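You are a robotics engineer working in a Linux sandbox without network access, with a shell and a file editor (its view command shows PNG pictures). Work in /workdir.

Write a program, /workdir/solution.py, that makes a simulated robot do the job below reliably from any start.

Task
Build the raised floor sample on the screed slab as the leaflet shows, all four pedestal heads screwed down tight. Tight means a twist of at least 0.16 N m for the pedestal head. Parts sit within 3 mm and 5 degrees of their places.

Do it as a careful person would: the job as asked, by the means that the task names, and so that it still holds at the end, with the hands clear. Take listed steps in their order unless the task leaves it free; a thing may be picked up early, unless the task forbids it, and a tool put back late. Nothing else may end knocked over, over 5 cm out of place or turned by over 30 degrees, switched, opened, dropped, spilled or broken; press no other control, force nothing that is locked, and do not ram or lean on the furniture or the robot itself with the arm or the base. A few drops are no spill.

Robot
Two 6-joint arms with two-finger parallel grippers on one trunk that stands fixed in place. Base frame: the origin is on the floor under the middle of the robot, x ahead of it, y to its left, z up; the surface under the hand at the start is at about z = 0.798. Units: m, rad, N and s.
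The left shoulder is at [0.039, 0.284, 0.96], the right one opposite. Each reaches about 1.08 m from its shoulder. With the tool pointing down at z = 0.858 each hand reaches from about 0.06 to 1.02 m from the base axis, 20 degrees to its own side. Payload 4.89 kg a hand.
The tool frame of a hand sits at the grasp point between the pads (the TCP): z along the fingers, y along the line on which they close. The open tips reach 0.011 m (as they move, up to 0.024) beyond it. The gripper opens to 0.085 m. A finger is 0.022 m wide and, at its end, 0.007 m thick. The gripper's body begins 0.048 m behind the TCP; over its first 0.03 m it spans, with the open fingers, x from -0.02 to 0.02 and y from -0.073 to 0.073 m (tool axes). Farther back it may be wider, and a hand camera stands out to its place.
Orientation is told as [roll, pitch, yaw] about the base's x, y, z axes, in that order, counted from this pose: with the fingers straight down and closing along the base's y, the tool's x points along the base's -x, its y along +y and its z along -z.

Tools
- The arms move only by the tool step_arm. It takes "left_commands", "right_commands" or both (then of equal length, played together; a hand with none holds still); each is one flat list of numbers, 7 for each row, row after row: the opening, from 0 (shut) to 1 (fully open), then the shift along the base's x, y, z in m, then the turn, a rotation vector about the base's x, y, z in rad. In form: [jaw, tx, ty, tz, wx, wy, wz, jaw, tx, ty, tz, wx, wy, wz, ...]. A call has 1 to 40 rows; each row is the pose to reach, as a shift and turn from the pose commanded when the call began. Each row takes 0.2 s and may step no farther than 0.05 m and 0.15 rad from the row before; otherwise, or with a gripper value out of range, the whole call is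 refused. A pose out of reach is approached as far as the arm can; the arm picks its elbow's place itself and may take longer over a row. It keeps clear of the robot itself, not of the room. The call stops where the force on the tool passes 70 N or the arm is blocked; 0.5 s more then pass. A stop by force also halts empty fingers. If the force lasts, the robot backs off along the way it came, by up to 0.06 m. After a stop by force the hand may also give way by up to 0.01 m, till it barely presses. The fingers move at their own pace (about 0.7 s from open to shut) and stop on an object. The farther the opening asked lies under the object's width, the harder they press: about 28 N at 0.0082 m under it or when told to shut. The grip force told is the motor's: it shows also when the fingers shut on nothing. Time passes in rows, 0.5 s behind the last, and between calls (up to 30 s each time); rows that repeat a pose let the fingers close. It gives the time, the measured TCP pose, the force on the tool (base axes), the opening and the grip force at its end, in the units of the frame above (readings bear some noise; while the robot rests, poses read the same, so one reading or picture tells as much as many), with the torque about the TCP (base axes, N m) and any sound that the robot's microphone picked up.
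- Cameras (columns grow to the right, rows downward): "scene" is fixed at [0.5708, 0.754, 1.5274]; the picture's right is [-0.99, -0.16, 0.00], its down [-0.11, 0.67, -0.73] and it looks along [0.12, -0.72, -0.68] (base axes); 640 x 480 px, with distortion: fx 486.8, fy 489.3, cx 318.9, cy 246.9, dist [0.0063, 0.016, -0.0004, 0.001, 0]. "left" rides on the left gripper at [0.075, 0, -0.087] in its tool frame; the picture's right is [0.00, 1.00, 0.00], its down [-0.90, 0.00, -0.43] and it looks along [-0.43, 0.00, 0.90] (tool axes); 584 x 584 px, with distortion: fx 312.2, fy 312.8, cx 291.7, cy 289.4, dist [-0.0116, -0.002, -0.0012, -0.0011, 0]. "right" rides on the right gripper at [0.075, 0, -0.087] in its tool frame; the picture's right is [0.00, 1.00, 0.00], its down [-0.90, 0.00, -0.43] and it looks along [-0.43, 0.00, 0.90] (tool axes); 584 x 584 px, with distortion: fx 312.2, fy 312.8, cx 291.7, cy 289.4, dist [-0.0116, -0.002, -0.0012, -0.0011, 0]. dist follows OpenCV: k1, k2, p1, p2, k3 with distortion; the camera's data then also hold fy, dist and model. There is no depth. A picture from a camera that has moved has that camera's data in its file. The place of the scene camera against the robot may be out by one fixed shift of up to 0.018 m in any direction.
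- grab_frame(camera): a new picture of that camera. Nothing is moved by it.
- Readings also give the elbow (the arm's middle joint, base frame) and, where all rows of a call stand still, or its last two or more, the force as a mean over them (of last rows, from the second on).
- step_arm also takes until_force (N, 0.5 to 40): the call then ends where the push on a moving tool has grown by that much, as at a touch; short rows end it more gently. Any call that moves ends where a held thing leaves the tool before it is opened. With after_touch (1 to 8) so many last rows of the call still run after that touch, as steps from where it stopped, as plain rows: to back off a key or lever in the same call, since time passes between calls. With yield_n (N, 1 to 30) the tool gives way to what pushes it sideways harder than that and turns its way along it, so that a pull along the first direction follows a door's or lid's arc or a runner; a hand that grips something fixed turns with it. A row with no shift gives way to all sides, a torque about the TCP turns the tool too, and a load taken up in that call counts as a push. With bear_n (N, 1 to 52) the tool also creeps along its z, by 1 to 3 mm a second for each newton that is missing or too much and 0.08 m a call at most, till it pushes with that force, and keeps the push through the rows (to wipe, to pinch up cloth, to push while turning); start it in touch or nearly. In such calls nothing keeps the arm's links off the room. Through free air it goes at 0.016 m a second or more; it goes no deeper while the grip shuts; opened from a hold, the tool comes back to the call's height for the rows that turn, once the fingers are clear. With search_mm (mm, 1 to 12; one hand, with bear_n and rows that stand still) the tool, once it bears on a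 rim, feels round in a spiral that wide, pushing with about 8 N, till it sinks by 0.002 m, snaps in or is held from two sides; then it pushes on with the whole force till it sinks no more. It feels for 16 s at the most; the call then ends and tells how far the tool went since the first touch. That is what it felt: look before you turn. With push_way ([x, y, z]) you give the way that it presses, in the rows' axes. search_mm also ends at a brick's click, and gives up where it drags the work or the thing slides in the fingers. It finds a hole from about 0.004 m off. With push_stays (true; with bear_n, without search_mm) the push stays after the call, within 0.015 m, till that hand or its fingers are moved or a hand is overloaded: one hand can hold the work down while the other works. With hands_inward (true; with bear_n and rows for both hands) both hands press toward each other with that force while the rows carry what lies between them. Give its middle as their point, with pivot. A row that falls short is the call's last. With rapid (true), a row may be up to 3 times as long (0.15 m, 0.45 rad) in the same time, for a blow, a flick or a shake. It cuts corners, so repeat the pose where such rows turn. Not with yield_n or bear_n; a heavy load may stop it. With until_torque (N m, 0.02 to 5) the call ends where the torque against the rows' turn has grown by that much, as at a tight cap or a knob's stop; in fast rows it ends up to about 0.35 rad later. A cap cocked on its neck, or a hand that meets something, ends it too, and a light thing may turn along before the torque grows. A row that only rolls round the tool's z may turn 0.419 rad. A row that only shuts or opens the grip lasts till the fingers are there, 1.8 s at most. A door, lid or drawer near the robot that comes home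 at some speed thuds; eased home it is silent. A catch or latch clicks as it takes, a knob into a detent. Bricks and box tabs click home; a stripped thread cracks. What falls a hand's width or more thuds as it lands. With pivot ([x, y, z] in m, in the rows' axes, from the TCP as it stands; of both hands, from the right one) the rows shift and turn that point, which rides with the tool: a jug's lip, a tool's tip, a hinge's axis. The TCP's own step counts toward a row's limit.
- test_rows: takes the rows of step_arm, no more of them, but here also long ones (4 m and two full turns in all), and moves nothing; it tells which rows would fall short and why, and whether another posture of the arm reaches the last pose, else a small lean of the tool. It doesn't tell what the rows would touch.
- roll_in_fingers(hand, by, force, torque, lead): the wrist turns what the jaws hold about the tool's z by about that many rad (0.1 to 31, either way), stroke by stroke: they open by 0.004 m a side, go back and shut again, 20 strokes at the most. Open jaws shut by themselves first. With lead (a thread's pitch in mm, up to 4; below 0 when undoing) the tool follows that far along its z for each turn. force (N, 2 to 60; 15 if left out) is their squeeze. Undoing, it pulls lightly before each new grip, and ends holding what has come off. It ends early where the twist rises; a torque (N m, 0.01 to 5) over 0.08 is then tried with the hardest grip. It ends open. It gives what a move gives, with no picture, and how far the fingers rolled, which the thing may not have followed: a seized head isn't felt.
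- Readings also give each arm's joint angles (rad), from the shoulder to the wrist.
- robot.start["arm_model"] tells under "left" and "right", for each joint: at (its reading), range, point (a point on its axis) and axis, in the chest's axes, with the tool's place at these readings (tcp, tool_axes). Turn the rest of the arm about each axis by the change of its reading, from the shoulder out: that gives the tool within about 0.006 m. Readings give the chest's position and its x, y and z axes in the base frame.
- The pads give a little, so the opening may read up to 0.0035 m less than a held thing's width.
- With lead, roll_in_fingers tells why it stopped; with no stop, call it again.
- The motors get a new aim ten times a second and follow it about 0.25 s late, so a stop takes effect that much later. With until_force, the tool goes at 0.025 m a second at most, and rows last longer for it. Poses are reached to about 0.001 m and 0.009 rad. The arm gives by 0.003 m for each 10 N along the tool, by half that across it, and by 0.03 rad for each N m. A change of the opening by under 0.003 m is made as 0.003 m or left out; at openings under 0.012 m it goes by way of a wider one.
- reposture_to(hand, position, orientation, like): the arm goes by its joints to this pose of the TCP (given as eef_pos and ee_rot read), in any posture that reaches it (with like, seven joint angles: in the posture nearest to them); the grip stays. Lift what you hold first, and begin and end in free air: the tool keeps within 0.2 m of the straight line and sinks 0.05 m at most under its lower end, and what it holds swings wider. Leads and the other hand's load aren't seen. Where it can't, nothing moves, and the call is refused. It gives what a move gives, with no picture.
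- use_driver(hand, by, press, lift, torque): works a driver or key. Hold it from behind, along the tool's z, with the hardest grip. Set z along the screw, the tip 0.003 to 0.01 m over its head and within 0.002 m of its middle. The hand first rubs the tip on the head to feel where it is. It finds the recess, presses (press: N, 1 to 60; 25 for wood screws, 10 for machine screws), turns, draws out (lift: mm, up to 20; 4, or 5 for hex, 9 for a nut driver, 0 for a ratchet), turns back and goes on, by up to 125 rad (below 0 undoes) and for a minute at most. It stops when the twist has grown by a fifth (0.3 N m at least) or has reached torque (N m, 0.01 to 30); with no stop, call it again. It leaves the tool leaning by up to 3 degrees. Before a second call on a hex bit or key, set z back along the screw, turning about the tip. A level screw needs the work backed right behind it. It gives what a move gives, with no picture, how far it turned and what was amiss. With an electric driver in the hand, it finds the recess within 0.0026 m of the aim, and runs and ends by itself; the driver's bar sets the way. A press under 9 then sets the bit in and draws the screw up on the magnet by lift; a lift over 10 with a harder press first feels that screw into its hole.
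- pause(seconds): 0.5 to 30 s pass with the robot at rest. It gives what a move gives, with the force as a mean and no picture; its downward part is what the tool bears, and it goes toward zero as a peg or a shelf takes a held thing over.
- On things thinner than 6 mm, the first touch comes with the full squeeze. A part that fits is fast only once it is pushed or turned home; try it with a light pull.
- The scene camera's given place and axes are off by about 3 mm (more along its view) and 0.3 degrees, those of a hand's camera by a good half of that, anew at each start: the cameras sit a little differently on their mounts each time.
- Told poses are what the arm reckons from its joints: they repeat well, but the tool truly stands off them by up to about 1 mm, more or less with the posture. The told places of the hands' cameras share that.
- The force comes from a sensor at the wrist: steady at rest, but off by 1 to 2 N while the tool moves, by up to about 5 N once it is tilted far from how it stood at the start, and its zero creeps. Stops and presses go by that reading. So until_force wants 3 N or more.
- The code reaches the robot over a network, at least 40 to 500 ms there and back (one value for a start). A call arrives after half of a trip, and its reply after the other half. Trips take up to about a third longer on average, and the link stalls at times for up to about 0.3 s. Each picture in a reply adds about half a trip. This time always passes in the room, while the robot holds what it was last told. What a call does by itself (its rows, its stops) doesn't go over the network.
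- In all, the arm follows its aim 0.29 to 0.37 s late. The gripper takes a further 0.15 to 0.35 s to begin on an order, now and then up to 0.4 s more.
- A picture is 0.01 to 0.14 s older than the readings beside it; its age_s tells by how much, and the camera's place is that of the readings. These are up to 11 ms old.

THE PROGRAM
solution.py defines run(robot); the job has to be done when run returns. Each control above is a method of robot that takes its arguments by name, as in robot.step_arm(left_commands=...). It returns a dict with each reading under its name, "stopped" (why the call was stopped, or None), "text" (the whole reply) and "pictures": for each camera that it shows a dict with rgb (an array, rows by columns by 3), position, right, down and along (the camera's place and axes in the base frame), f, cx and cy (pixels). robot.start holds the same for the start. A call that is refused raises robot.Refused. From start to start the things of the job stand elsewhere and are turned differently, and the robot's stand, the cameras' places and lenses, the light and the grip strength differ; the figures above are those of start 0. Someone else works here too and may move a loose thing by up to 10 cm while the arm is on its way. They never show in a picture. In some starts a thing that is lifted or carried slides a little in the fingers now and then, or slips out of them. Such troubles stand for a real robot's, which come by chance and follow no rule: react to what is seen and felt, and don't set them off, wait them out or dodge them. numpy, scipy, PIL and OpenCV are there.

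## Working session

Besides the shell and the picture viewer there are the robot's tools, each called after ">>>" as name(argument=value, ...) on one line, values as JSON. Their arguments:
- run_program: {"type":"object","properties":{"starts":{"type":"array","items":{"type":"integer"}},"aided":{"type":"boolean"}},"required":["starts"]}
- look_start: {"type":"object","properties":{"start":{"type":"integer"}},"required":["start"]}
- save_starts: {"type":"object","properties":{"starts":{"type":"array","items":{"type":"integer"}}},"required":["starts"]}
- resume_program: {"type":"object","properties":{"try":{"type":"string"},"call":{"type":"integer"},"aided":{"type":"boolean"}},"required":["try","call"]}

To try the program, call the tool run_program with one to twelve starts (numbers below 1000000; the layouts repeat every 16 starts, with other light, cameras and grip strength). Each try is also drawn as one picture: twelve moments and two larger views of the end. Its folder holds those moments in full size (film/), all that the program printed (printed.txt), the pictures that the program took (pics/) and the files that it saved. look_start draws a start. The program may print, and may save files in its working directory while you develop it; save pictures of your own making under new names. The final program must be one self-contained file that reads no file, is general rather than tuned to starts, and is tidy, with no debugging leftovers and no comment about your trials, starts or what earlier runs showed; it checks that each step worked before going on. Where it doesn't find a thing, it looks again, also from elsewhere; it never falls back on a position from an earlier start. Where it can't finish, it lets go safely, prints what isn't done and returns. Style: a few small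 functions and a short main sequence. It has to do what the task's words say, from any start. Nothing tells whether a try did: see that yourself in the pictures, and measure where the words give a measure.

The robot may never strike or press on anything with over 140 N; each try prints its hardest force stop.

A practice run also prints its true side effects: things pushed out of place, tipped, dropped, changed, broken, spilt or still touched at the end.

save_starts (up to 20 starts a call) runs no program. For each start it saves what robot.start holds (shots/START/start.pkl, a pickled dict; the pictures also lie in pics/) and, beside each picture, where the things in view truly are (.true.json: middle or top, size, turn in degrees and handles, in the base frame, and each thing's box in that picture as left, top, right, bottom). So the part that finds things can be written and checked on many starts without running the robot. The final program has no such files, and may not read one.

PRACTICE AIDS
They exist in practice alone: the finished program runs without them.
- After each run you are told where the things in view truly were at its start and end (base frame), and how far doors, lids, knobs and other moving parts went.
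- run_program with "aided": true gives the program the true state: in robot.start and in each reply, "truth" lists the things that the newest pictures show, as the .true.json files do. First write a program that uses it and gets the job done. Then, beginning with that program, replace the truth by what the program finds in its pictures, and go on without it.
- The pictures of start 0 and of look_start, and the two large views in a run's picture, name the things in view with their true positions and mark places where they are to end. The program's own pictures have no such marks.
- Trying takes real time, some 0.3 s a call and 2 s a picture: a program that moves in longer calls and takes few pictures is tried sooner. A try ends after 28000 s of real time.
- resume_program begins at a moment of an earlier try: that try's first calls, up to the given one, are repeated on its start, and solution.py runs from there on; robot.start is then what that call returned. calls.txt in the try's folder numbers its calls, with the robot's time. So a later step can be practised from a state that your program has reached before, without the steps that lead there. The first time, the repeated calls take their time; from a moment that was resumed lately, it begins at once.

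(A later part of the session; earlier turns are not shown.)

```bash
cd /workdir; cat src/00_head.py src/10_geometry.py src/15_shapes.py src/20_vision.py
```

```text
"""Builds the raised floor sample: heads, pads, battens, then floorboards.

Every part is known by its shape. The hand cameras find the parts and measure them by fitting
those shapes to the edges in their pictures, also while a part is held. A part that can't go
to its place as it lies is first put down again on free table, in a better pose.
"""
from collections import Counter, namedtuple
from functools import cached_property, lru_cache
from itertools import combinations, product

import cv2
import numpy as np
from scipy.spatial.transform import Rotation

TABLE_Z = 0.798
MAT_THICKNESS = 0.009
SLAB_THICKNESS = 0.0205
OPEN = 0.085
CAMERA = np.array([0.075, 0.0, -0.087])     # in the tool frame
CLOSE = 0.25                                # how near the camera must be to measure a part well
TIGHT = 0.25                                # N m, with a margin over the 0.16 asked for
THREAD_PITCH = 3.0                          # mm
THREAD_LENGTH = 0.009


class Snag(Exception):
    """A step didn't go as planned."""


# ---------------------------------------------------------------- geometry

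X, Y, Z = np.eye(3)
DOWN = np.diag([-1.0, 1.0, -1.0, 1.0])      # the tool with its fingers straight down
inv, norm = np.linalg.inv, np.linalg.norm


def shift(*v):
    T = np.eye(4)
    T[:3, 3] = np.ravel(v)
    return T


def turn(vector):
    T = np.eye(4)
    T[:3, :3] = cv2.Rodrigues(np.asarray(vector, float))[0]
    return T


def place(T, points):
    return np.asarray(points) @ T[:3, :3].T + T[:3, 3]


def rotvec(T):
    return Rotation.from_matrix(T[:3, :3]).as_rotvec()


def swing(a, b):
    """The least turn that takes the unit vector a to b."""
    axis = np.cross(a, b)
    return turn(axis / max(norm(axis), 1e-12) * np.arctan2(norm(axis), a @ b))


def heading(v):
    return np.arctan2(v[1], v[0])


def angle(a, b):
    return np.arccos(np.clip(a @ b, -1, 1))


def apart(A, B):
    """How far two poses differ; a turn counts as the way of a point 0.1 m off its axis."""
    return norm(A[:3, 3] - B[:3, 3]) + 0.1 * norm(rotvec(A @ inv(B)))


# ---------------------------------------------------------------- shapes

def box(x, y, z):
    """A block between these limits (mm); a single number stands for minus to plus."""
    lo, hi = np.array([(-v, v) if np.isscalar(v) else sorted(v) for v in (x, y, z)]).T / 1000
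    return "box", (lo + hi) / 2, (hi - lo) / 2


def rod(radius, z0, z1, x=0, y=0, form="rod"):
    """An upright cylinder (mm)."""
    return form, np.array([x, y, (z0 + z1) / 2]) / 1000, np.array([radius, radius, (z1 - z0) / 2]) / 1000


def hole(radius, z0, z1, x=0):
    return rod(radius, z0, z1, x, form="hole")


def edges(solid, spacing):
    """Points along the edges of a block or cylinder, and the edges' directions."""
    form, centre, half = solid
    if form == "box":
        for axis, a, b in product(range(3), (-1, 1), (-1, 1)):
            n = int(2 * half[axis] / spacing) + 1
            corner = np.c_[(np.arange(n) + 0.5) / n * 2 - 1, np.full(n, a), np.full(n, b)]
            yield centre + np.roll(corner, axis, 1) * half, np.tile(np.eye(3)[axis], (n, 1))
    else:
        a = np.linspace(0, 2 * np.pi, int(10 + 6 * half[0] / spacing), endpoint=False)
        for end in (-1, 1):
            yield centre + np.c_[np.cos(a), np.sin(a), 0 * a + end] * half, np.c_[-np.sin(a), np.cos(a), 0 * a]


def surface(solid, spacing):
    """Points all over a block or cylinder."""
    form, centre, half = solid
    grid = np.stack(np.meshgrid(*(np.linspace(-1, 1, int(2 * h / spacing) + 2) for h in half)), -1).reshape(-1, 3)
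    grid = grid[np.abs(grid).max(1) == 1]
    if form == "rod":
        grid[:, :2] *= (np.abs(grid[:, :2]).max(1) / (norm(grid[:, :2], axis=1) + 1e-9))[:, None]
    return centre + grid * half


class Shape:
    """A body of blocks and cylinders."""

    def __init__(self, solids, spacing):
        self.solids, self.spacing = solids, spacing
        full = [s for s in solids if s[0] != "hole"]
        self.round = np.array([s[0] == "rod" for s in full])
        self.centres, self.halves = (np.array([s[k] for s in full]) for k in (1, 2))
        lo, hi = (self.centres - self.halves).min(0), (self.centres + self.halves).max(0)
        self.middle, self.radius, self.height = (lo + hi) / 2, norm(hi - lo) / 2, hi[2]
        self.points, self.tangents = (np.vstack(v) for v in zip(*(e for s in solids for e in edges(s, spacing))))
        self.core = self.middle + (self.points - self.middle) * 0.6
        self.patches = [surface(s, spacing) for s in full]
        self.skin = np.vstack(self.patches)
        for _, centre, half in (s for s in solids if s[0] == "hole"):
            self.skin = self.skin[norm((self.skin - centre)[:, :2], axis=1) > half[0] + 0.002]

    def joined(self, other, T):
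        """This shape with another one set square on it."""
        added = [(form, place(T, centre), np.abs(T[:3, :3]) @ half) for form, centre, half in other.solids]
        return Shape(self.solids + added, self.spacing)

    def outline(self, eye):
        """Points and directions of the edges that show from there."""
        points, tangents = [self.points], [self.tangents]
        for centre, half in zip(self.centres[self.round], self.halves[self.round]):
            sight = eye - centre
            n = int(half[2] / 0.0015) + 1
            along = ((np.arange(n) + 0.5) / n * 2 - 1)[:, None] * Z
            for side in (-1, 1):
                a = heading(sight) + side * np.arccos(min(1, half[0] / (norm(sight[:2]) + 1e-9)))
                points.append(centre + (along + [np.cos(a), np.sin(a), 0]) * half)
                tangents.append(np.tile(Z, (n, 1)))
        points, tangents = np.vstack(points), np.vstack(tangents)
        shows = ~self.hides(points, eye, -0.0001)
        return points[shows], tangents[shows]

    def hides(self, points, eye, margin):
        """Which points lie behind the body, grown by a margin."""
        start, half = points[:, None] - self.centres, self.halves + margin
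        way = (eye - points)[:, None] + 1e-9
        a, b = (-half - start) / way, (half - start) / way
        enter, leave = np.minimum(a, b).max(2), np.maximum(a, b).min(2)
        s, w = start[..., :2], way[..., :2]
        ww, sw = (w * w).sum(2), (s * w).sum(2)
        root = np.sqrt(np.maximum(sw * sw - ww * ((s * s).sum(2) - half[:, 0] ** 2), 0))
        enter = np.where(self.round, np.maximum(enter, (-sw - root) / ww), enter)
        leave = np.where(self.round, np.minimum(leave, (-sw + root) / ww), leave)
        return (np.minimum(leave, 1) > np.maximum(enter, 0)).any(1)

    def distance(self, points):
        d = np.abs(points[:, None] - self.centres)
        d[:, self.round, 0], d[:, self.round, 1] = norm(d[:, self.round, :2], axis=2), 0
        d -= self.halves
        return (norm(np.maximum(d, 0), axis=2) + np.minimum(d.max(2), 0)).min(1)


STUDS = [(x, y) for x in (63, -63) for y in (75, -75)]      # mm from the slab's middle
PEGS = [84, 42, 0, -42, -84]                                # mm along a batten
SHAPES = {
    "slab": Shape([box(106, 112, (0, 20.5))]
                  + [rod(r, z0, z1, x, y) for x, y in STUDS
                     for r, z0, z1 in ((30, 20.5, 25), (15, 25, 37.5), (8.8, 37.5, 49.5))], 0.006),
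    "head": Shape([rod(15.3, 0, 13), rod(21.4, 13, 25.7), rod(3.9, 25.7, 53), hole(10, 0, 13)], 0.003),
    "pad": Shape([rod(19, 0, 12), hole(4.6, 0, 12)], 0.003),
    "batten": Shape([box(103, 13, (0, 24))] + [rod(3.9, 24, 38, x) for x in PEGS]
                    + [hole(4.6, 0, 24, x) for x in (-63, 63)], 0.005),
    "board": Shape([box(105, 19.5, (0, 15))] + [hole(4.6, 0, 15, x) for x in (-75, 75)], 0.005),
    "mat": Shape([box(190, 380, (-1000 * MAT_THICKNESS, 0))], 0.02),
    "ground": Shape([box(190, 380, (-100, 0)), box(900, 900, (-100, -1000 * MAT_THICKNESS))], 0.3),
    # what the hands keep off, from the mat's middle: the leaflet's easel, the tools and the table's ends
    "surrounds": Shape([box((220 + 20 * k, 700), 290, (-9, 25 + 40 * k)) for k in range(7)]
                       + [box((340, 700), 900, (-9, 100)), box((-700, -410), 900, (-9, 20)),
                          box(700, (-540, -900), (-9, 65)), box(700, (620, 900), (-9, 20))], 0.1),
}

# width: across the fingers; hub: the height at which it is held; bite: how far the finger tips pass the hub;
# pin: how far it slides on; slack: how far over its seat it may be let go; holes: along its x axis;
# least: the support in pictures that shows it is there
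Spec = namedtuple("Spec", "width hub bite pin slack holes least")
PARTS = {
    "batten": Spec(0.026, 0.016, 0.012, 0.016, 0.008, (-0.063, 0.063), 0.35),
    "board": Spec(0.039, 0.012, 0.0105, 0.015, 0.012, (-0.075, 0.075), 0.42),
    "pad": Spec(0.038, 0.006, 0.0045, 0.028, 0.015, (0,), 0.38),
    "head": Spec(0.044, 0.0195, 0.010, 0.003, 0.002, (0,), 0.32),
}

TINTS = {"head": (0, 1.4), "pad": (1.9, np.inf)}            # red over blue

# the leaflet: each part and its seat on the slab, in order
STEPS = ([("head", shift(x / 1000, y / 1000, 0.038)) for x, y in STUDS]
         + [("pad", shift(x / 1000, y / 1000, 0.064)) for x, y in STUDS]
         + [("batten", shift(0, y, 0.076)) for y in (0.075, -0.075)]
         + [("board", shift(x / 1000, 0, 0.1) @ turn(np.pi / 2 * Z)) for x in PEGS])


def tip_reach(opening):
    """How far the finger tips stand beyond the TCP."""
    return np.sqrt(0.0575 ** 2 - (opening / 2 - 0.0055) ** 2) - 0.033


@lru_cache(None)
def gripper(opening_mm):
    """The gripper in its tool frame."""
    y, tip = opening_mm / 2, 1000 * tip_reach(opening_mm / 1000)
    finger = [(11, (y, y + 7.5), (tip - 14, tip)),
              (11, (y, y + 14), (tip - 38, tip - 14)),
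              (14, (y + 2, y + 22), (tip - 50, tip - 32)),
              (20, (y - 3, y + 31), (tip - 62, tip - 44)),
              (20, (min(y - 3, 14), max(y + 31, 68)), (-105, tip - 62))]
    return Shape([box(x, (s * y0, s * y1), z) for x, (y0, y1), z in finger for s in (-1, 1)]
                 + [box(20, 30, (-105, -48)), rod(42, -190, -72)], 0.007)


# the camera on its strut and the block across from it, with some room to spare
FITTINGS = Shape([box((35, 103), 20, (-128, -76)), box((-63, -35), 22, (-124, -70))], 0.007)


class Thing:
    """A shape at a pose in the base frame."""

    def __init__(self, kind, pose, shape=None):
        self.kind, self.pose, self.shape = kind, pose, shape or SHAPES[kind]
        self.merit = 0.0        # how well the pictures bore it out
        self.sharp = None       # the arm that has just measured it from close by

    @property
    def middle(self):
        return place(self.pose, self.shape.middle)

    @property
    def axis(self):
        return self.pose[:3, 2]

    @property
    def skin(self):
        return place(self.pose, self.shape.skin)

    def moved(self, T):
        return Thing(self.kind, T @ self.pose, self.shape)

    def distance(self, points):
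        return self.shape.distance(place(inv(self.pose), np.atleast_2d(points)))

    def hides(self, points, eye, margin=0.0015):
        T = inv(self.pose)
        return self.shape.hides(place(T, points), place(T, eye), margin)

    def nears(self, other):
        return other is not self and other.distance(self.middle)[0] < self.shape.radius + 0.005

    def overlaps(self, other):
        return self.nears(other) and (other.distance(place(self.pose, self.shape.core)) < -0.002).mean() > 0.08


# ---------------------------------------------------------------- measuring in pictures

def sample(image, uv):
    uv = np.asarray(uv, np.float32)
    flat = uv.reshape(-1, uv.shape[-2], 2)
    out = cv2.remap(image, flat, None, cv2.INTER_LINEAR, borderMode=cv2.BORDER_REPLICATE)
    return out.reshape(uv.shape[:-1] + image.shape[2:])


def blur(image, sigma):
    return cv2.GaussianBlur(image, (0, 0), sigma)


def camera_pose(picture):
    T = shift(picture["position"])
    T[:3, :3] = Rotation.from_matrix(np.column_stack([picture[k] for k in ("right", "down", "along")])).as_matrix()
    return T


class View:
    """A picture of a hand camera, freed of its distortion."""

    def __init__(self, picture, arm):
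        self.arm, self.told = arm, camera_pose(picture)
        self.hand = Thing("hand", self.told @ inv(arm.lens), gripper(round(1000 * arm.width)))
        K = np.array([[picture["f"], 0, picture["cx"]], [0, picture["fy"], picture["cy"]], [0, 0, 1]])
        self.focal, self.centre = np.diag(K)[:2], K[:2, 2]
        self.size = np.array(picture["rgb"].shape[1::-1])
        grid = cv2.initUndistortRectifyMap(K, np.array(picture["dist"], float), None, K,
                                           tuple(map(int, self.size)), cv2.CV_32FC1)
        self.image = blur(cv2.remap(picture["rgb"].astype(np.float32), *grid, cv2.INTER_CUBIC,
                                    borderMode=cv2.BORDER_REPLICATE), 0.8)
        gx, gy = (cv2.Sobel(self.image, -1, *d, scale=1 / 8) for d in ((1, 0), (0, 1)))
        xx, yy, xy = ((a * b).sum(2) for a, b in ((gx, gx), (gy, gy), (gx, gy)))
        floor = max(3.0, 2.2 * np.sqrt(np.median(xx + yy)))
        # the direction of the edge at each pixel, as the doubled angle, with a strength up to 1
        self.grain = np.dstack([xx - yy, 2 * xy]) / (xx + yy + floor ** 2)[..., None]
        self.soft_grain, self.floor = blur(self.grain, 1.2), floor

    @property
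    def pose(self):
        return self.told @ self.arm.mount

    @cached_property
    def plan(self):
        return Plan(self)

    @property
    def eye(self):
        return self.pose[:3, 3]

    def project(self, points):
        c = place(inv(self.pose), points)
        return c[..., :2] / np.maximum(c[..., 2:], 1e-3) * self.focal + self.centre

    def inside(self, uv):
        return ((uv > 4) & (uv < self.size - 5)).all(-1)

    def sees(self, points, others=()):
        shows = self.inside(self.project(points))
        for thing in (self.hand, *others):
            if shows.any():
                shows[shows] = ~thing.hides(points[shows], self.eye)
        return shows

    def at_height(self, point, z):
        """Where the line of sight through a point meets a level."""
        return self.eye + (point - self.eye) * (z - self.eye[2]) / (point[2] - self.eye[2])

    def trace(self, points, tangents):
        """The pixels of edge points, and the edges' normals in the picture."""
        uv = self.project(points)
        t = self.project(points + 1e-4 * tangents) - uv
        return uv, t[:, ::-1] * [-1, 1] / (norm(t, axis=1, keepdims=True) + 1e-12)

    def outline(self, thing, others=()):
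        """The edges of a thing that show here, in the thing's own frame."""
        if not self.inside(self.project(place(thing.pose, thing.shape.points[::5]))).any():
            return np.zeros((0, 3)), np.zeros((0, 3))
        points, tangents = thing.shape.outline(place(inv(thing.pose), self.eye))
        sight = (self.eye - thing.middle) / norm(self.eye - thing.middle)
        near = [o for o in others if o is not thing and o.kind not in ("ground", "surrounds")
                and norm(np.cross(o.middle - thing.middle, sight)) < o.shape.radius + thing.shape.radius]
        shows = self.sees(place(thing.pose, points), near)
        return points[shows], tangents[shows]

    def shows(self, thing, others):
        """Whether most of a thing would show here, and not too far aside."""
        whole = len(thing.shape.outline(place(inv(thing.pose), self.eye))[0])
        return (norm(self.eye - thing.middle) < max(1.7 * (self.eye - thing.middle)[2], CLOSE)
                and len(self.outline(thing, others)[0]) > 0.55 * whole)

    def tinted(self, thing, others):
        """Whether the picture has a part's colour where the part would show."""
        low, high = TINTS.get(thing.kind, (0, np.inf))
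        points = thing.middle + 0.85 * (thing.skin - thing.middle)
        points = points[self.sees(points, others)]
        if not len(points):
            return False
        red, _, blue = sample(self.image, self.project(points)).T + 10
        return ((red > low * blue) & (red < high * blue)).mean() > 0.7

    def match(self, pose, outline, reach):
        """For each edge point: its place, its pull on the picture, and the way to the edge seen."""
        points = place(pose, outline[0])
        uv, normal = self.trace(points, outline[1] @ pose[:3, :3].T)
        steps = np.arange(-reach - 1, reach + 1.1, 0.5)
        line, side = uv[:, None] + steps[:, None] * normal[:, None], normal[:, None, ::-1] * [-1, 1]
        colour = sum(sample(self.image, line + k * side) for k in (-1, 0, 1)) / 3
        slope = norm(colour[:, 2:] - colour[:, :-2], axis=2)
        before, here, after = slope[:, :-2], slope[:, 1:-1], slope[:, 2:]
        steps = steps[2:-2]
        merit = np.sqrt(here) * (here >= before) * (here >= after) * np.exp(-(steps / reach) ** 2)
        i, k = np.arange(len(uv)), merit.argmax(1)
        before, here, after = before[i, k], here[i, k], after[i, k]
        miss = steps[k] + 0.25 * (before - after) / np.minimum(before - 2 * here + after, -1e-6)
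        weight = (merit[i, k] > 0) * here ** 2 / (here ** 2 + 4 * self.floor ** 2)
        pull = np.column_stack([((self.project(points + 1e-4 * e) - uv) * normal).sum(1) for e in (X, Y, Z)]) / 1e-4
        miss = np.clip(miss, -reach, reach)
        return points, pull, miss, weight / (1 + (miss / (0.2 * reach + 0.15)) ** 2)

    def agreement(self, pose, outline, grain):
        """How well the picture shows these edges (up to 1), in the direction where it does so least."""
        uv, normal = self.trace(place(pose, outline[0]), outline[1] @ pose[:3, :3].T)
        marks = (sample(grain, uv) * doubled(normal)).sum(1)
        ways = np.arange(6) * np.pi / 6
        share = (normal @ [np.cos(ways), np.sin(ways)]) ** 4 + 0.03
        return (marks @ share / share.sum(0)).min()


def doubled(normal):
    x, y = normal.T
    return np.c_[x * x - y * y, 2 * x * y]


def support(thing, views, others=()):
    """How well the pictures bear a thing out, up to 1."""
    marks = [(v.agreement(thing.pose, o, v.grain), len(o[0]))
             for v in views for o in [v.outline(thing, others)] if len(o[0])]
    return sum(mark * count for mark, count in marks) / (sum(count for _, count in marks) + 1)


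def contacts(thing, others):
    """Like View.match, for the points where a thing should touch what it lies on."""
    near = [o for o in others if o.kind != "surrounds" and thing.nears(o)]
    gap_at = lambda points: np.min([o.distance(points) for o in near] + [np.ones(len(points))], axis=0)
    points = thing.skin
    gap = gap_at(points)
    touch = gap < max(gap.min(), 0) + 0.0007
    points, gap = points[touch], gap[touch]
    pull = np.column_stack([gap_at(points + 1e-4 * e) - gap for e in (X, Y, Z)]) / 1e-4
    return points, pull, -gap, (gap < 0.012) / 0.0001 ** 2 / len(gap)


FREE = (0.01, 0.01, 0.01, 0.3, 0.3, 0.3)
LEVEL = (0.01, 0.01, 0.0005, 1e-5, 1e-5, 0.02)
IN_FINGERS = (0.01, 0.001, 0.01, 0.03, 0.3, 0.02)


def fit(thing, views, others=(), reaches=(6, 4, 3, 2, 2), trust=FREE, axes=np.eye(3), lying=False):
    """Moves a thing till its edges lie on those in the pictures, and gives its support.

    trust says how far it may be off, in shifts along and turns about the axes."""
    frame = np.kron(np.eye(2), axes)
    stiffness, moved = frame @ np.diag(np.array(trust, float) ** -2) @ frame.T, np.zeros(6)
    for round_, reach in enumerate(reaches):
        if round_ % 3 == 0:
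            outlines = [(v, o) for v in views for o in [v.outline(thing, others)] if len(o[0])]
        if not outlines:
            return 0.0
        terms = [v.match(thing.pose, o, reach) for v, o in outlines] + ([contacts(thing, others)] if lying else [])
        points, pull, miss, weight = (np.concatenate(c) for c in zip(*terms))
        J = np.c_[pull, np.cross(points - thing.middle, pull)]
        step = np.linalg.solve(J.T * weight @ J + stiffness, J.T * weight @ miss - stiffness @ moved)
        moved += step
        thing.pose = shift(thing.middle + step[:3]) @ turn(step[3:]) @ shift(-thing.middle) @ thing.pose
    return support(thing, views, others)


def calibrate(slab, views, arms):
    """Finds how the cameras truly sit on the hands, from many views of the slab."""
    stiffness = np.diag(np.array([1, 1, 1e-6, 1e-6, 1e-6, 1] + ([0.0004] * 3 + [0.0008] * 3) * len(arms)) ** -2)
    moved = np.zeros(len(stiffness))
    for reach in (8, 6, 5, 4, 3, 3, 2, 2, 2):
        H, g = stiffness.copy(), -stiffness @ moved
        for view in views:
            outline = view.outline(slab)
            if len(outline[0]):
                points, pull, miss, weight = view.match(slab.pose, outline, reach)
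                J, k, R = np.zeros((len(miss), len(moved))), 6 + 6 * arms.index(view.arm), view.pose[:3, :3]
                J[:, :6] = np.c_[pull, np.cross(points - slab.middle, pull)]
                J[:, k:k + 6] = -np.c_[pull @ R, np.cross(points - view.eye, pull) @ R]
                H, g = H + J.T * weight @ J, g + J.T * weight @ miss
        step = np.linalg.solve(H, g)
        moved += step
        slab.pose = shift(slab.middle + step[:3]) @ turn(step[3:6]) @ shift(-slab.middle) @ slab.pose
        for arm, s in zip(arms, step[6:].reshape(-1, 6)):
            arm.mount = arm.mount @ shift(s[:3]) @ turn(s[3:])
```

```bash
cd /workdir; cat src/25_find.py src/30_arm.py
```

```text
# ---------------------------------------------------------------- finding things

class Plan:
    """A picture redrawn as a map of the table, with the spots that hint at parts."""

    CELL, HEIGHT = 0.0015, TABLE_Z + 0.025

    def __init__(self, view):
        self.view = view
        centre = view.at_height(place(view.pose, [0, -0.2, 1]), self.HEIGHT)
        steps = np.arange(-0.36, 0.36, self.CELL)
        self.points = centre + steps[:, None, None] * X + steps[:, None] * Y
        coarse = self.points[2::4, 2::4]
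        clear = view.sees(coarse.reshape(-1, 3)).reshape(coarse.shape[:2])
        clear &= norm(coarse - view.eye, axis=2) < 1.7 * (view.eye[2] - self.HEIGHT)
        self.clear = cv2.resize(cv2.erode(clear.astype(np.uint8), np.ones((3, 3))), (len(steps),) * 2,
                                interpolation=cv2.INTER_NEAREST) > 0
        self.colour = np.log(np.maximum(sample(view.image, view.project(self.points)), 0) + 10)
        self.light = self.colour.mean(2)

    def smooth(self, image, sigma):
        return blur(image, sigma / self.CELL)

    def peaks(self, merit, least, apart, most):
        size = int(apart / self.CELL) * 2 + 1
        merit = (merit * self.clear).astype(np.float32)
        top = (merit >= cv2.dilate(merit, np.ones((size, size)))) & (merit > least)
        return self.points[top][np.argsort(-merit[top])[:most]]

    def dark_spots(self, sigma, least, most):
        image = self.smooth(self.light, sigma)
        xx, yy, xy = (cv2.Sobel(image, -1, *d, scale=0.25) for d in ((2, 0), (0, 2), (1, 1)))
        return self.peaks(lesser_root(xx, yy, xy) * (sigma / self.CELL) ** 2, least, 2 * sigma, most)

    def red_spots(self):
        r, g, b = self.colour.transpose(2, 0, 1)
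        return self.peaks(self.smooth(r - 2 * g + b, 0.008), 0.35, 0.02, 10)

    def grey_spots(self):
        """Grey places with edges in all directions."""
        r, g, b = self.colour.transpose(2, 0, 1)
        grey = np.exp(-(np.maximum(r - b - np.percentile((r - b)[self.clear], 2), 0) / 0.3) ** 2).astype(np.float32)
        gx, gy = (cv2.Sobel(self.light, -1, *d, scale=1 / 8) for d in ((1, 0), (0, 1)))
        weight = self.clear / (gx * gx + gy * gy + 0.03 ** 2)
        corner = lesser_root(*(self.smooth(m * weight, 0.012) for m in (gx * gx, gy * gy, gx * gy)))
        return self.peaks(np.sqrt(np.maximum(corner, 0)) * self.smooth(grey, 0.007), 0.08, 0.015, 20)


def lesser_root(xx, yy, xy):
    return (xx + yy) / 2 - np.hypot((xx - yy) / 2, xy)


def pairs(plan, spots, apart, height, tolerance):
    """Level poses whose x axis runs through two spots, which lie that far apart and that high on the part."""
    for a, b in combinations(spots, 2):
        scale = apart / norm(a - b)
        if abs(scale - 1) < tolerance:
            eye = plan.view.eye
            yield shift(eye + ((a + b) / 2 - eye) * scale - height * Z) @ turn(heading(b - a) * Z)


def slab_guesses(plan):
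    for T in pairs(plan, plan.dark_spots(0.02, 0.12, 8), 0.15, 0.028, 0.12):
        T = shift(plan.view.at_height(T[:3, 3], TABLE_Z + MAT_THICKNESS) - T[:3, 3]) @ T
        for side in (-1, 1):
            pose = T @ shift(0, side * 0.063, 0) @ turn(np.pi / 2 * Z)
            yield pose if pose[0, 0] > 0 else pose @ turn(np.pi * Z)


def board_guesses(plan):
    return pairs(plan, plan.dark_spots(0.003, 0.05, 50), 0.15, 0.015, 0.08)


def batten_guesses(plan):
    for T in pairs(plan, plan.dark_spots(0.003, 0.05, 50), 0.126, 0.024, 0.1):
        yield T
        yield from (shift(plan.view.at_height(place(T, 0.024 * Z), Plan.HEIGHT + 0.008) - place(T, 0.024 * Z))
                    @ T @ shift(x, 0, 0) for x in (-0.021, 0.021))


def round_guess(view, kind, spot, slope):
    """The pose of a round part near a spot, at this slope, that best matches the edges in a picture."""
    shape, best = SHAPES[kind], (-1, None)
    pixel = norm(spot - view.eye) / view.focal[0]
    slide = np.array(list(product(np.arange(-0.014, 0.0141, 0.002) / pixel, repeat=2)))
    for way in np.linspace(0, 2 * np.pi, 24 if slope else 1, endpoint=False):
        T = shift(spot) @ turn(way * Z) @ turn(slope * Y) @ shift(0, 0, -PARTS[kind].hub)
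        points, tangents = shape.outline(place(inv(T), view.eye))
        uv, normal = view.trace(place(T, points[::2]), tangents[::2] @ T[:3, :3].T)
        marks = (sample(view.soft_grain, uv + slide[:, None]) * doubled(normal)).sum(2).mean(1)
        if marks.max() > best[0]:
            u, v = (view.project(spot) + slide[marks.argmax()] - view.centre) / view.focal
            best = marks.max(), shift(view.at_height(place(view.pose, [u, v, 1]), spot[2]) - spot) @ T
    return best[1]


def guesses(kind, plan, others):
    if kind not in ("head", "pad"):
        return {"slab": slab_guesses, "board": board_guesses, "batten": batten_guesses}[kind](plan)
    spots, slopes, height = ((plan.red_spots(), (0, 0.4, np.pi / 2), 0.013) if kind == "pad"
                             else (plan.grey_spots(), (0, 1.1, np.pi / 2, 2.15), 0.029))
    poses = []
    for spot in spots:
        on_table, on_slab = (plan.view.at_height(spot, TABLE_Z + height + z) for z in (0, SLAB_THICKNESS))
        over_slab = any(o.kind == "slab" and o.distance(on_slab - height * Z)[0] < 0.005 for o in others)
        spot = on_slab if over_slab else on_table
        if all(o.distance(spot)[0] > 0 for o in others):
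            poses += [round_guess(plan.view, kind, spot, slope) for slope in slopes]
    return poses


def laid(thing, view, others):
    """Slides a thing along the line of sight till it lies on what is under it."""
    under = [o for o in others if o.kind in ("ground", "slab")]
    for _ in range(3 * bool(under)):
        gap = min(o.distance(thing.skin).min() for o in under)
        if abs(gap) < 0.025:
            thing.pose = shift(view.at_height(thing.middle, thing.middle[2] - gap) - thing.middle) @ thing.pose
    return thing


def find(kind, views, others, seeds=()):
    """The things of a kind that the pictures show besides the others, the clearest first."""
    found, least = [], PARTS[kind].least if kind in PARTS else 0.35

    def weigh(thing, view):
        thing.merit = fit(thing, views, others, lying=True)
        rivals = [t for t in found if thing.overlaps(t)]
        if all(m < thing.merit for m in [least] + [t.merit for t in rivals]) and view.tinted(thing, others):
            found[:] = [t for t in found if t not in rivals] + [thing]

    for seed in seeds:
        weigh(Thing(kind, seed.pose), views[0])
    for view in views:
        ranked = []
        for pose in guesses(kind, view.plan, others + [t for t in found if t.merit > least + 0.15]):
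            outline = view.outline(Thing(kind, pose))
            if len(outline[0]) > 40:
                ranked.append((view.agreement(pose, outline, view.soft_grain), pose))
        for mark, pose in sorted(ranked, key=lambda r: -r[0])[:16]:
            thing = laid(Thing(kind, pose), view, others)
            if (mark > 0.05 and not any(map(thing.overlaps, others))
                    and fit(thing, [view], others, (5, 3, 2), (0.005,) * 3 + (0.1,) * 3, lying=True) > least - 0.1):
                weigh(thing, view)
    return sorted(found, key=lambda t: -t.merit)


def find_held(part, view, others):
    """Measures a part in the fingers, where it may have slid or turned; gives its support."""
    tool, least = view.hand.pose[:3, :3], PARTS[part.kind].least
    squash = np.diag([1, min((view.arm.width + 0.001) / PARTS["pad"].width, 1) if part.kind == "pad" else 1, 1, 1])

    def measure(slide, reaches):
        thing = Thing(part.kind, slide @ part.pose @ squash)
        return fit(thing, [view], others, reaches, IN_FINGERS, tool), thing.pose @ inv(squash)

    steady = measure(np.eye(4), (3, 2, 2, 2))
    trials = [(steady[0] + 0.06, steady[1]), measure(np.eye(4), (8, 6, 4, 3, 2, 2))]
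    if max(merit for merit, _ in trials) < least + 0.25:
        grip = place(view.hand.pose, 0.015 * Z)
        for x, z, a in product((0, -0.008, 0.008), (0, 0.006, 0.012), (0, -0.15, 0.15, -0.35, 0.35)):
            slide = shift(grip + x * tool[:, 0] - z * Z) @ turn(a * tool[:, 1]) @ shift(-grip)
            merit, pose = measure(slide, (14, 10, 8, 6, 4, 3, 2))
            trials.append((merit - 0.03, pose))
    merit, pose = max(trials, key=lambda t: t[0])
    if merit > least - 0.1:
        part.pose = pose
    return merit


def find_seated(kind, pose, views, others):
    """The part that the pictures show on the pins at this pose, or higher up on them, if there is one."""
    trust = (0.0002, 0.0002, 0.005, 0.0003, 0.0003 if len(PARTS[kind].holes) == 1 else 0.03, 0.002)
    trials = [Thing(kind, shift(height * Z) @ pose) for height in (0, 0.005, 0.01)]
    for thing in trials:
        thing.merit = fit(thing, views, others, trust=trust, axes=pose[:3, :3])
    best = max(trials, key=lambda t: t.merit + 0.04 * (t is trials[0]))
    return best if best.merit > PARTS[kind].least and views[-1].tinted(best, []) else None
# ---------------------------------------------------------------- the arms

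BALL = np.array([0.06 * np.array([np.sin(b) * np.cos(a), np.sin(b) * np.sin(a), -np.cos(b)])
                 for b in (0, 0.4, 0.8, 1.2, 1.6) for a in np.linspace(0, 2 * np.pi, 1 + int(12 * b), endpoint=False)])


def above(T, height):
    """A tool pose drawn back as nearly upward as the pads can slide."""
    way = Z - T[2, 1] * T[:3, 1]
    return shift(height * way / way[2]) @ T


class Arm:
    """One arm: its readings, its reach and its moves."""

    def __init__(self, robot, side):
        self.robot, self.side = robot, side
        model = robot.start["arm_model"][side]
        point, axis = np.array(model["point"]), np.array(model["axis"])
        self.base = point[0] + robot.start["chest position"]
        self.offset = (point[6] - point[0]) @ axis[1]
        self.span = sum(norm(np.cross(point[b] - point[a], axis[1])) for a, b in ((1, 3), (3, 4)))
        self.link = abs((point[6] - point[5]) @ axis[5])
        self.hand = abs((model["tcp"] - point[5]) @ axis[6])
        self.read(robot.start)
        self.jaw = self.width
        self.lens = inv(self.pose) @ camera_pose(robot.start["pictures"][side])
        self.mount = np.eye(4)              # the camera's true pose in its told one
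        self.home = shift(0.42, 0.52 * np.sign(self.base[1]), 1.1) @ DOWN
        self.misses = []                    # tool poses that didn't work

    def read(self, reply):
        get = lambda name: reply[f"{self.side}_{name}"]
        R = np.eye(4)
        R[:3, :3] = Rotation.from_euler("xyz", get("ee_rot")).as_matrix()
        self.pose = shift(get("eef_pos")) @ R @ DOWN
        self.width = get("gripper_width")
        return reply

    def call(self, control, **arguments):
        try:
            return self.read(control(**arguments))
        except self.robot.Refused as refusal:
            raise Snag(f"the robot refused a move ({refusal})")

    def snap(self):
        view = View(self.robot.grab_frame(camera=self.side)["pictures"][self.side], self)
        self.pose = view.hand.pose
        return view

    def posture(self, T):
        """A tool pose as shoulder pan, wrist reach and height, and wrist pitch, tilt and roll."""
        w = T[:3, 3] - self.hand * T[:3, 2] - self.base
        pan = heading(w) - np.arcsin(np.clip(self.offset / norm(w[:2]), -1, 1))
        R = (turn(-pan * Z) @ T @ DOWN)[:3, :3]
        pitch, tilt, roll = np.arctan2(R[0, 2], R[2, 2]), -np.arcsin(R[1, 2]), np.arctan2(R[1, 0], R[1, 1])
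        out = w[0] * np.cos(pan) + w[1] * np.sin(pan) - self.link * np.cos(pitch)
        return np.array([pan, out, w[2] + self.link * np.sin(pitch), pitch, tilt, roll])

    def wrist(self, posture):
        pan, out, up, pitch = posture[:4]
        return shift(self.base) @ turn(pan * Z) @ shift(out, self.offset, up) @ turn(pitch * Y)

    def tool(self, posture):
        tilt, roll = posture[4:]
        return (self.wrist(posture) @ shift(self.link * X) @ turn(tilt * X) @ turn(roll * Z)
                @ shift(-self.hand * Z) @ DOWN)

    def spare(self, T):
        """How much reach is left at this pose; below zero it can't be taken."""
        _, out, up, pitch, tilt, roll = self.posture(T)
        if abs(roll) > 2.9 or abs(tilt) > 1.25 or not -1.2 < pitch < 0.9 or out < 0.2:
            return -1.0
        return self.span - 0.003 - np.hypot(out, up)

    def body(self, T, opening):
        """Points all over the hand, the wrist and the forearm at this pose."""
        wrist = self.wrist(self.posture(T))
        joints = np.array([place(T, -0.19 * Z), place(T, -self.hand * Z), wrist[:3, 3], place(wrist, -self.offset * Y)])
        joints = np.vstack([joints, 0.6 * joints[-1] + 0.4 * self.base])
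        balls = np.vstack([np.linspace(a, b, 4) for a, b in zip(joints, joints[1:])])
        return np.vstack([place(T, gripper(round(1000 * opening)).skin), place(T, FITTINGS.skin),
                          (balls[:, None] + BALL).reshape(-1, 3)])

    def line(self, start, goal, step):
        """The rows of a straight move."""
        d, w = goal[:3, 3] - start[:3, 3], rotvec(goal @ inv(start))
        n = int(max(norm(d) / step, norm(w) / 0.12)) + 1
        return [shift(start[:3, 3] + d * k) @ turn(w * k) @ shift(-start[:3, 3]) @ start
                for k in np.arange(1, n + 1) / n]

    def arc(self, start, goal, step=1.0):
        """The rows of a move that stays within the arm's reach and the wrist's range."""
        a, b = self.posture(start), self.posture(goal)
        n = 1
        while True:
            rows = [start] + [self.tool(a + (b - a) * k) for k in np.arange(1, n + 1) / n]
            if all(norm(q[:3, 3] - p[:3, 3]) < 0.046 * step and norm(rotvec(q @ inv(p))) < 0.14 * step
                   for p, q in zip(rows, rows[1:])):
                return rows[1:]
            n += 1 + n // 8

    def play(self, rows, **options):
        """Goes through these tool poses; tells whether the move was stopped."""
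        origin = self.pose
        while rows:
            turns = [rotvec(T @ inv(origin)) for T in rows[:40]]
            n = next((k for k, w in enumerate(turns) if norm(w) > 2.9), len(turns))
            flat = [float(v) for T, w in zip(rows[:n], turns)
                    for v in (np.clip(self.jaw / OPEN, 0, 1), *(T[:3, 3] - origin[:3, 3]), *w)]
            if self.call(self.robot.step_arm, **{f"{self.side}_commands": flat}, **options)["stopped"]:
                return True
            origin, rows = rows[n - 1], rows[n:]
        return False

    def feel(self, near, goal):
        """Goes to a pose by way of one near it, slowly at the end, and stops at a touch."""
        self.play(self.arc(self.pose, near, 0.4) + [near] + self.line(near, goal, 0.003) + [goal], until_force=5)

    def press(self, force, **options):
        self.play([self.pose] * 6, bear_n=force, push_way=[0, 0, -1], **options)

    def grip(self, opening):
        self.jaw = opening
        self.play([self.pose] * 2)

    def raised(self, T, height):
        """This pose lifted to a height, and drawn in as far as the reach demands."""
        posture = self.posture(shift(max(height - T[2, 3], 0) * Z) @ T)
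        posture[1] = min(posture[1], np.sqrt((self.span - 0.01) ** 2 - posture[2] ** 2))
        return self.tool(posture)

    def hover(self, T):
        """Where the hand waits over a grip."""
        return self.raised(above(T, 0.06), 0)

    def travel(self, goal, clear):
        """Goes up till the way is clear, across, and down to a pose."""
        for height in np.arange(min(self.pose[2, 3], goal[2, 3]), 1.2, 0.02):
            up, over = self.raised(self.pose, height), self.raised(goal, height)
            if all(map(clear, [up] + self.arc(up, over, 0.4))):
                break
        stops = [self.pose, up, over, goal]
        self.play([T for a, b in zip(stops, stops[1:]) if apart(a, b) > 0.0005 for T in self.arc(a, b) + [b]])

    def viewpoint(self, target, distance, yaw=0.0, lean=0.0):
        """A pose from which the camera looks down on a point, leaning and turning as the reach demands."""
        away = heading(target - self.base)
        for spin, pitch in product((yaw, 0), sorted(np.arange(-0.7, 1.0, 0.05), key=lambda p: abs(p - lean))):
            T = (shift(target) @ turn(away * Z) @ turn(-pitch * Y) @ turn(spin * Z) @ DOWN
                 @ shift(0.14 * distance, 0, -distance) @ shift(-CAMERA))
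            if self.spare(T) > 0.01:
                return T
        return self.raised(self.pose, 1.05)
```

```bash
cd /workdir; cat src/35_plan.py
```

```text
# ---------------------------------------------------------------- choosing grips

class Relief:
    """How high things stand on the table, as maps on which they are widened more and more."""

    CORNER, SIZE = np.array([0.0, -0.9]), np.array([1400, 1800])      # a cell is 1 mm
    CRAMP = (np.inf, 2.5, 1.0, 0.3, 0.0)

    def __init__(self, things):
        heights = np.full(self.SIZE, TABLE_Z, np.float32)
        patches = [(place(t.pose, p), 0.002 * (t.kind != "mat")) for t in things if t.kind != "ground"
                   for p in t.shape.patches]
        for top, points in sorted(((p[:, 2].max() + extra, p) for p, extra in patches), key=lambda e: e[0]):
            cv2.fillConvexPoly(heights, cv2.convexHull(np.ascontiguousarray(self.cells(points)[:, ::-1])), top)
        self.maps = []
        for widen in (2, 2, 3, 4):
            heights = cv2.dilate(heights, cv2.getStructuringElement(cv2.MORPH_ELLIPSE, (2 * widen + 1,) * 2))
            self.maps.append(heights)

    def cells(self, points):
        return np.clip(np.rint((points[:, :2] - self.CORNER) * 1000), 0, self.SIZE - 1).astype(np.int32)

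    def height(self, points, level=0):
        return self.maps[level][tuple(self.cells(points).T)]

    def cramp(self, points):
        """The cost of how closely these points pass things; infinite where they meet one."""
        cells = tuple(self.cells(points).T)
        return self.CRAMP[sum((points[:, 2] > heights[cells]).all() for heights in self.maps)]

    def rests(self, kind, count=2):
        """Poses in which a part can be put down on free, level ground within reach of both arms."""
        half = np.abs(SHAPES[kind].points[:, :2]).max(0) + 0.05
        area = np.array(list(product(*(np.linspace(-h, h, int(h / 0.004)) for h in half), [0])))
        spots = sorted(product(np.arange(0.36, 0.8, 0.02), np.arange(-0.4, 0.4, 0.02)),
                       key=lambda s: np.hypot(s[0] - 0.54, s[1] / 2))
        poses = []
        for spot, yaw in product(spots, (np.pi / 2, 0)):
            T = shift(*spot, 0) @ turn(yaw * Z)
            if len(poses) < count and all(apart(T, P @ shift(-P[2, 3] * Z)) > 0.08 for P in poses):
                heights = self.height(place(T, area))
                if np.ptp(heights) < 0.001 and heights[0] < TABLE_Z + MAT_THICKNESS + 0.002:
                    poses.append(shift(heights[0] * Z) @ T)
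        return np.array([P @ spin for P in poses for spin in spins(kind)]).reshape(-1, 4, 4)


@lru_cache(None)
def spins(kind):
    """The turns about its axis that leave a part looking the same."""
    count = 24 if len(PARTS[kind].holes) == 1 else 2
    return np.array([turn(2 * np.pi * k / count * Z) for k in range(count)])


@lru_cache(None)
def holds(kind):
    """The ways to hold a part, each as its cost and the tool's pose in the part's frame."""
    spec, both = PARTS[kind], lambda *values: sorted({s * v for v in values for s in (1, -1)})
    if kind == "head":
        ways = [(0, lean, 0, 0, -1) for lean in np.radians(np.arange(-150, 151, 7.5))]
    elif kind == "pad":
        ways = [(min(6 * lean ** 2, 3) + 250 * (floor - 0.0015), lean, 0, 0, floor)
                for lean in both(0, 0.13, 0.26, 0.4, 0.55, 1.0, 1.4) for floor in (0.0015, 0.003, 0.0045)]
    else:
        deep = spec.hub - spec.bite
        ways = [(10 * lean ** 2 + 600 * along ** 2 + 100 * skew ** 2 + 60 * (floor - deep), lean, skew, along, floor)
                for lean in both(0, 0.1, 0.2, 0.35) for along in both(0, 0.02, 0.04)
                for skew, floor in [(0, deep + 0.006)] + [(skew, deep) for skew in both(0, 0.08, 0.15, 0.22)]]
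    tip = tip_reach(spec.width)
    corners = np.array(list(product((-0.011, 0.011), both(spec.width / 2 + 0.012), [tip])))
    result = []
    for cost, lean, skew, along, floor in ways:
        T = shift(along, 0, spec.hub) @ turn(lean * Y) @ turn(skew * X) @ DOWN @ shift((spec.bite - tip) * Z)
        result.append((cost, shift(max(floor - place(T, corners)[:, 2].min(), 0) * Z) @ T))
    return sorted(result, key=lambda r: r[0])


Choice = namedtuple("Choice", "cost arm tool opening part hold", defaults=(np.inf,) + (None,) * 5)
cheapest = lambda choices: min(choices, key=lambda c: c.cost, default=Choice())


def best_pose(arm, tools, relief, width, rise, plays=(0.008,), slack=0.0, most_roll=2.9):
    """Of these tool poses, the one that the arm takes most easily and with most room.

    It has to come straight down from rise over the pose, with the fingers open by one of the plays."""
    lean, slant = np.arccos(np.clip(-tools[:, 2, 2], -1, 1)), np.abs(tools[:, 2, 1])
    turned = np.arccos(np.clip(((tools[:, :3, :3] * arm.pose[:3, :3]).sum((1, 2)) - 1) / 2, -1, 1))
    costs = 0.5 * lean ** 2 + 5 * slant ** 2 + 0.1 * turned + 0.15 * (turned > 0.1)
    costs[(lean > 1.4) | (slant > 0.5)] = np.inf
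    best = Choice()
    for k in np.argsort(costs):
        if costs[k] >= best.cost:
            break
        T = tools[k]
        spare, roll = min(arm.spare(T), arm.spare(above(T, rise))), abs(arm.posture(T)[5])
        if spare < 0 or roll > most_roll or any(apart(T, miss) < 0.02 for miss in arm.misses):
            continue
        cost = costs[k] + 0.04 * roll + 40 * max(0.015 - spare, 0)
        for narrow, play in enumerate(plays):
            path = [above(T, slack + h) for h in ((0, 0.012, 0.025, 0.04) if slant[k] > 0.03 else (0,))]
            if cost + narrow < best.cost:
                cramp = max(relief.cramp(arm.body(P, width + play)) for P in path)
                best = cheapest([best, Choice(cost + narrow + cramp, arm, T, width + play)])
    return best


def squared(part):
    """A round part's pose, spun so that its y axis is level."""
    up = part.pose[2, :3]
    return part.pose @ turn(heading(up) * Z) if len(PARTS[part.kind].holes) == 1 else part.pose


def seat_pose(arm, kind, hold, seat, relief):
    """A head goes on only when held from above: otherwise the camera can't tell how it sits in the fingers."""
    spec = PARTS[kind]
    if kind == "head" and angle(hold[:3, 2], -Z) > 0.4:
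        return Choice()
    return best_pose(arm, seat @ spins(kind) @ hold, relief, spec.width, spec.pin + 0.008, slack=spec.slack)


def rest_pose(arm, kind, hold, rests, relief):
    """How to put a part down upright; a head that can't be stood up is laid on its side, for a further turn."""
    choice = best_pose(arm, rests @ hold, relief, PARTS[kind].width, 0.015, slack=0.003)
    if not choice.arm and kind == "head":
        sides = [shift(0.022 * Z) @ turn(a * Y) @ shift(-PARTS[kind].hub * Z) for a in (-np.pi / 2, np.pi / 2)]
        tools = np.vstack([rests @ side @ hold for side in sides])
        choice = best_pose(arm, tools, relief, PARTS[kind].width, 0.015, slack=0.003)
        return choice._replace(cost=choice.cost + DETOUR)
    return choice


def best_grip(arms, parts, things, seat):
    """The best way to pick up one of these parts, so that it can go on to the seat, or else to a rest."""
    best, onward = Choice(), {}
    for part in parts:
        kind, relief = part.kind, Relief([t for t in things if t is not part])
        rests = relief.rests(kind)
        for arm, (k, (cost, hold)) in product(arms, enumerate(holds(kind))):
            if cost >= best.cost:
                continue
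            width = PARTS[kind].width + 0.03 * abs(hold[2, 1])
            grip = best_pose(arm, squared(part) @ spins(kind) @ hold, relief, width, 0.015, (0.016, 0.009))
            cost += grip.cost + 0.3 * (apart(arm.pose, arm.home) < 0.02) + 0.6 * (part.sharp is not arm)
            if cost < best.cost:
                if (arm, k) not in onward:
                    direct = np.inf if seat is None else seat_pose(arm, kind, hold, seat, relief).cost
                    onward[arm, k] = direct if direct < DETOUR else DETOUR + rest_pose(arm, kind, hold, rests, relief).cost
                best = cheapest([best, grip._replace(cost=cost + onward[arm, k], part=part, hold=hold)])
    return best


DETOUR = 4.0        # the cost of putting a part down on the way
```

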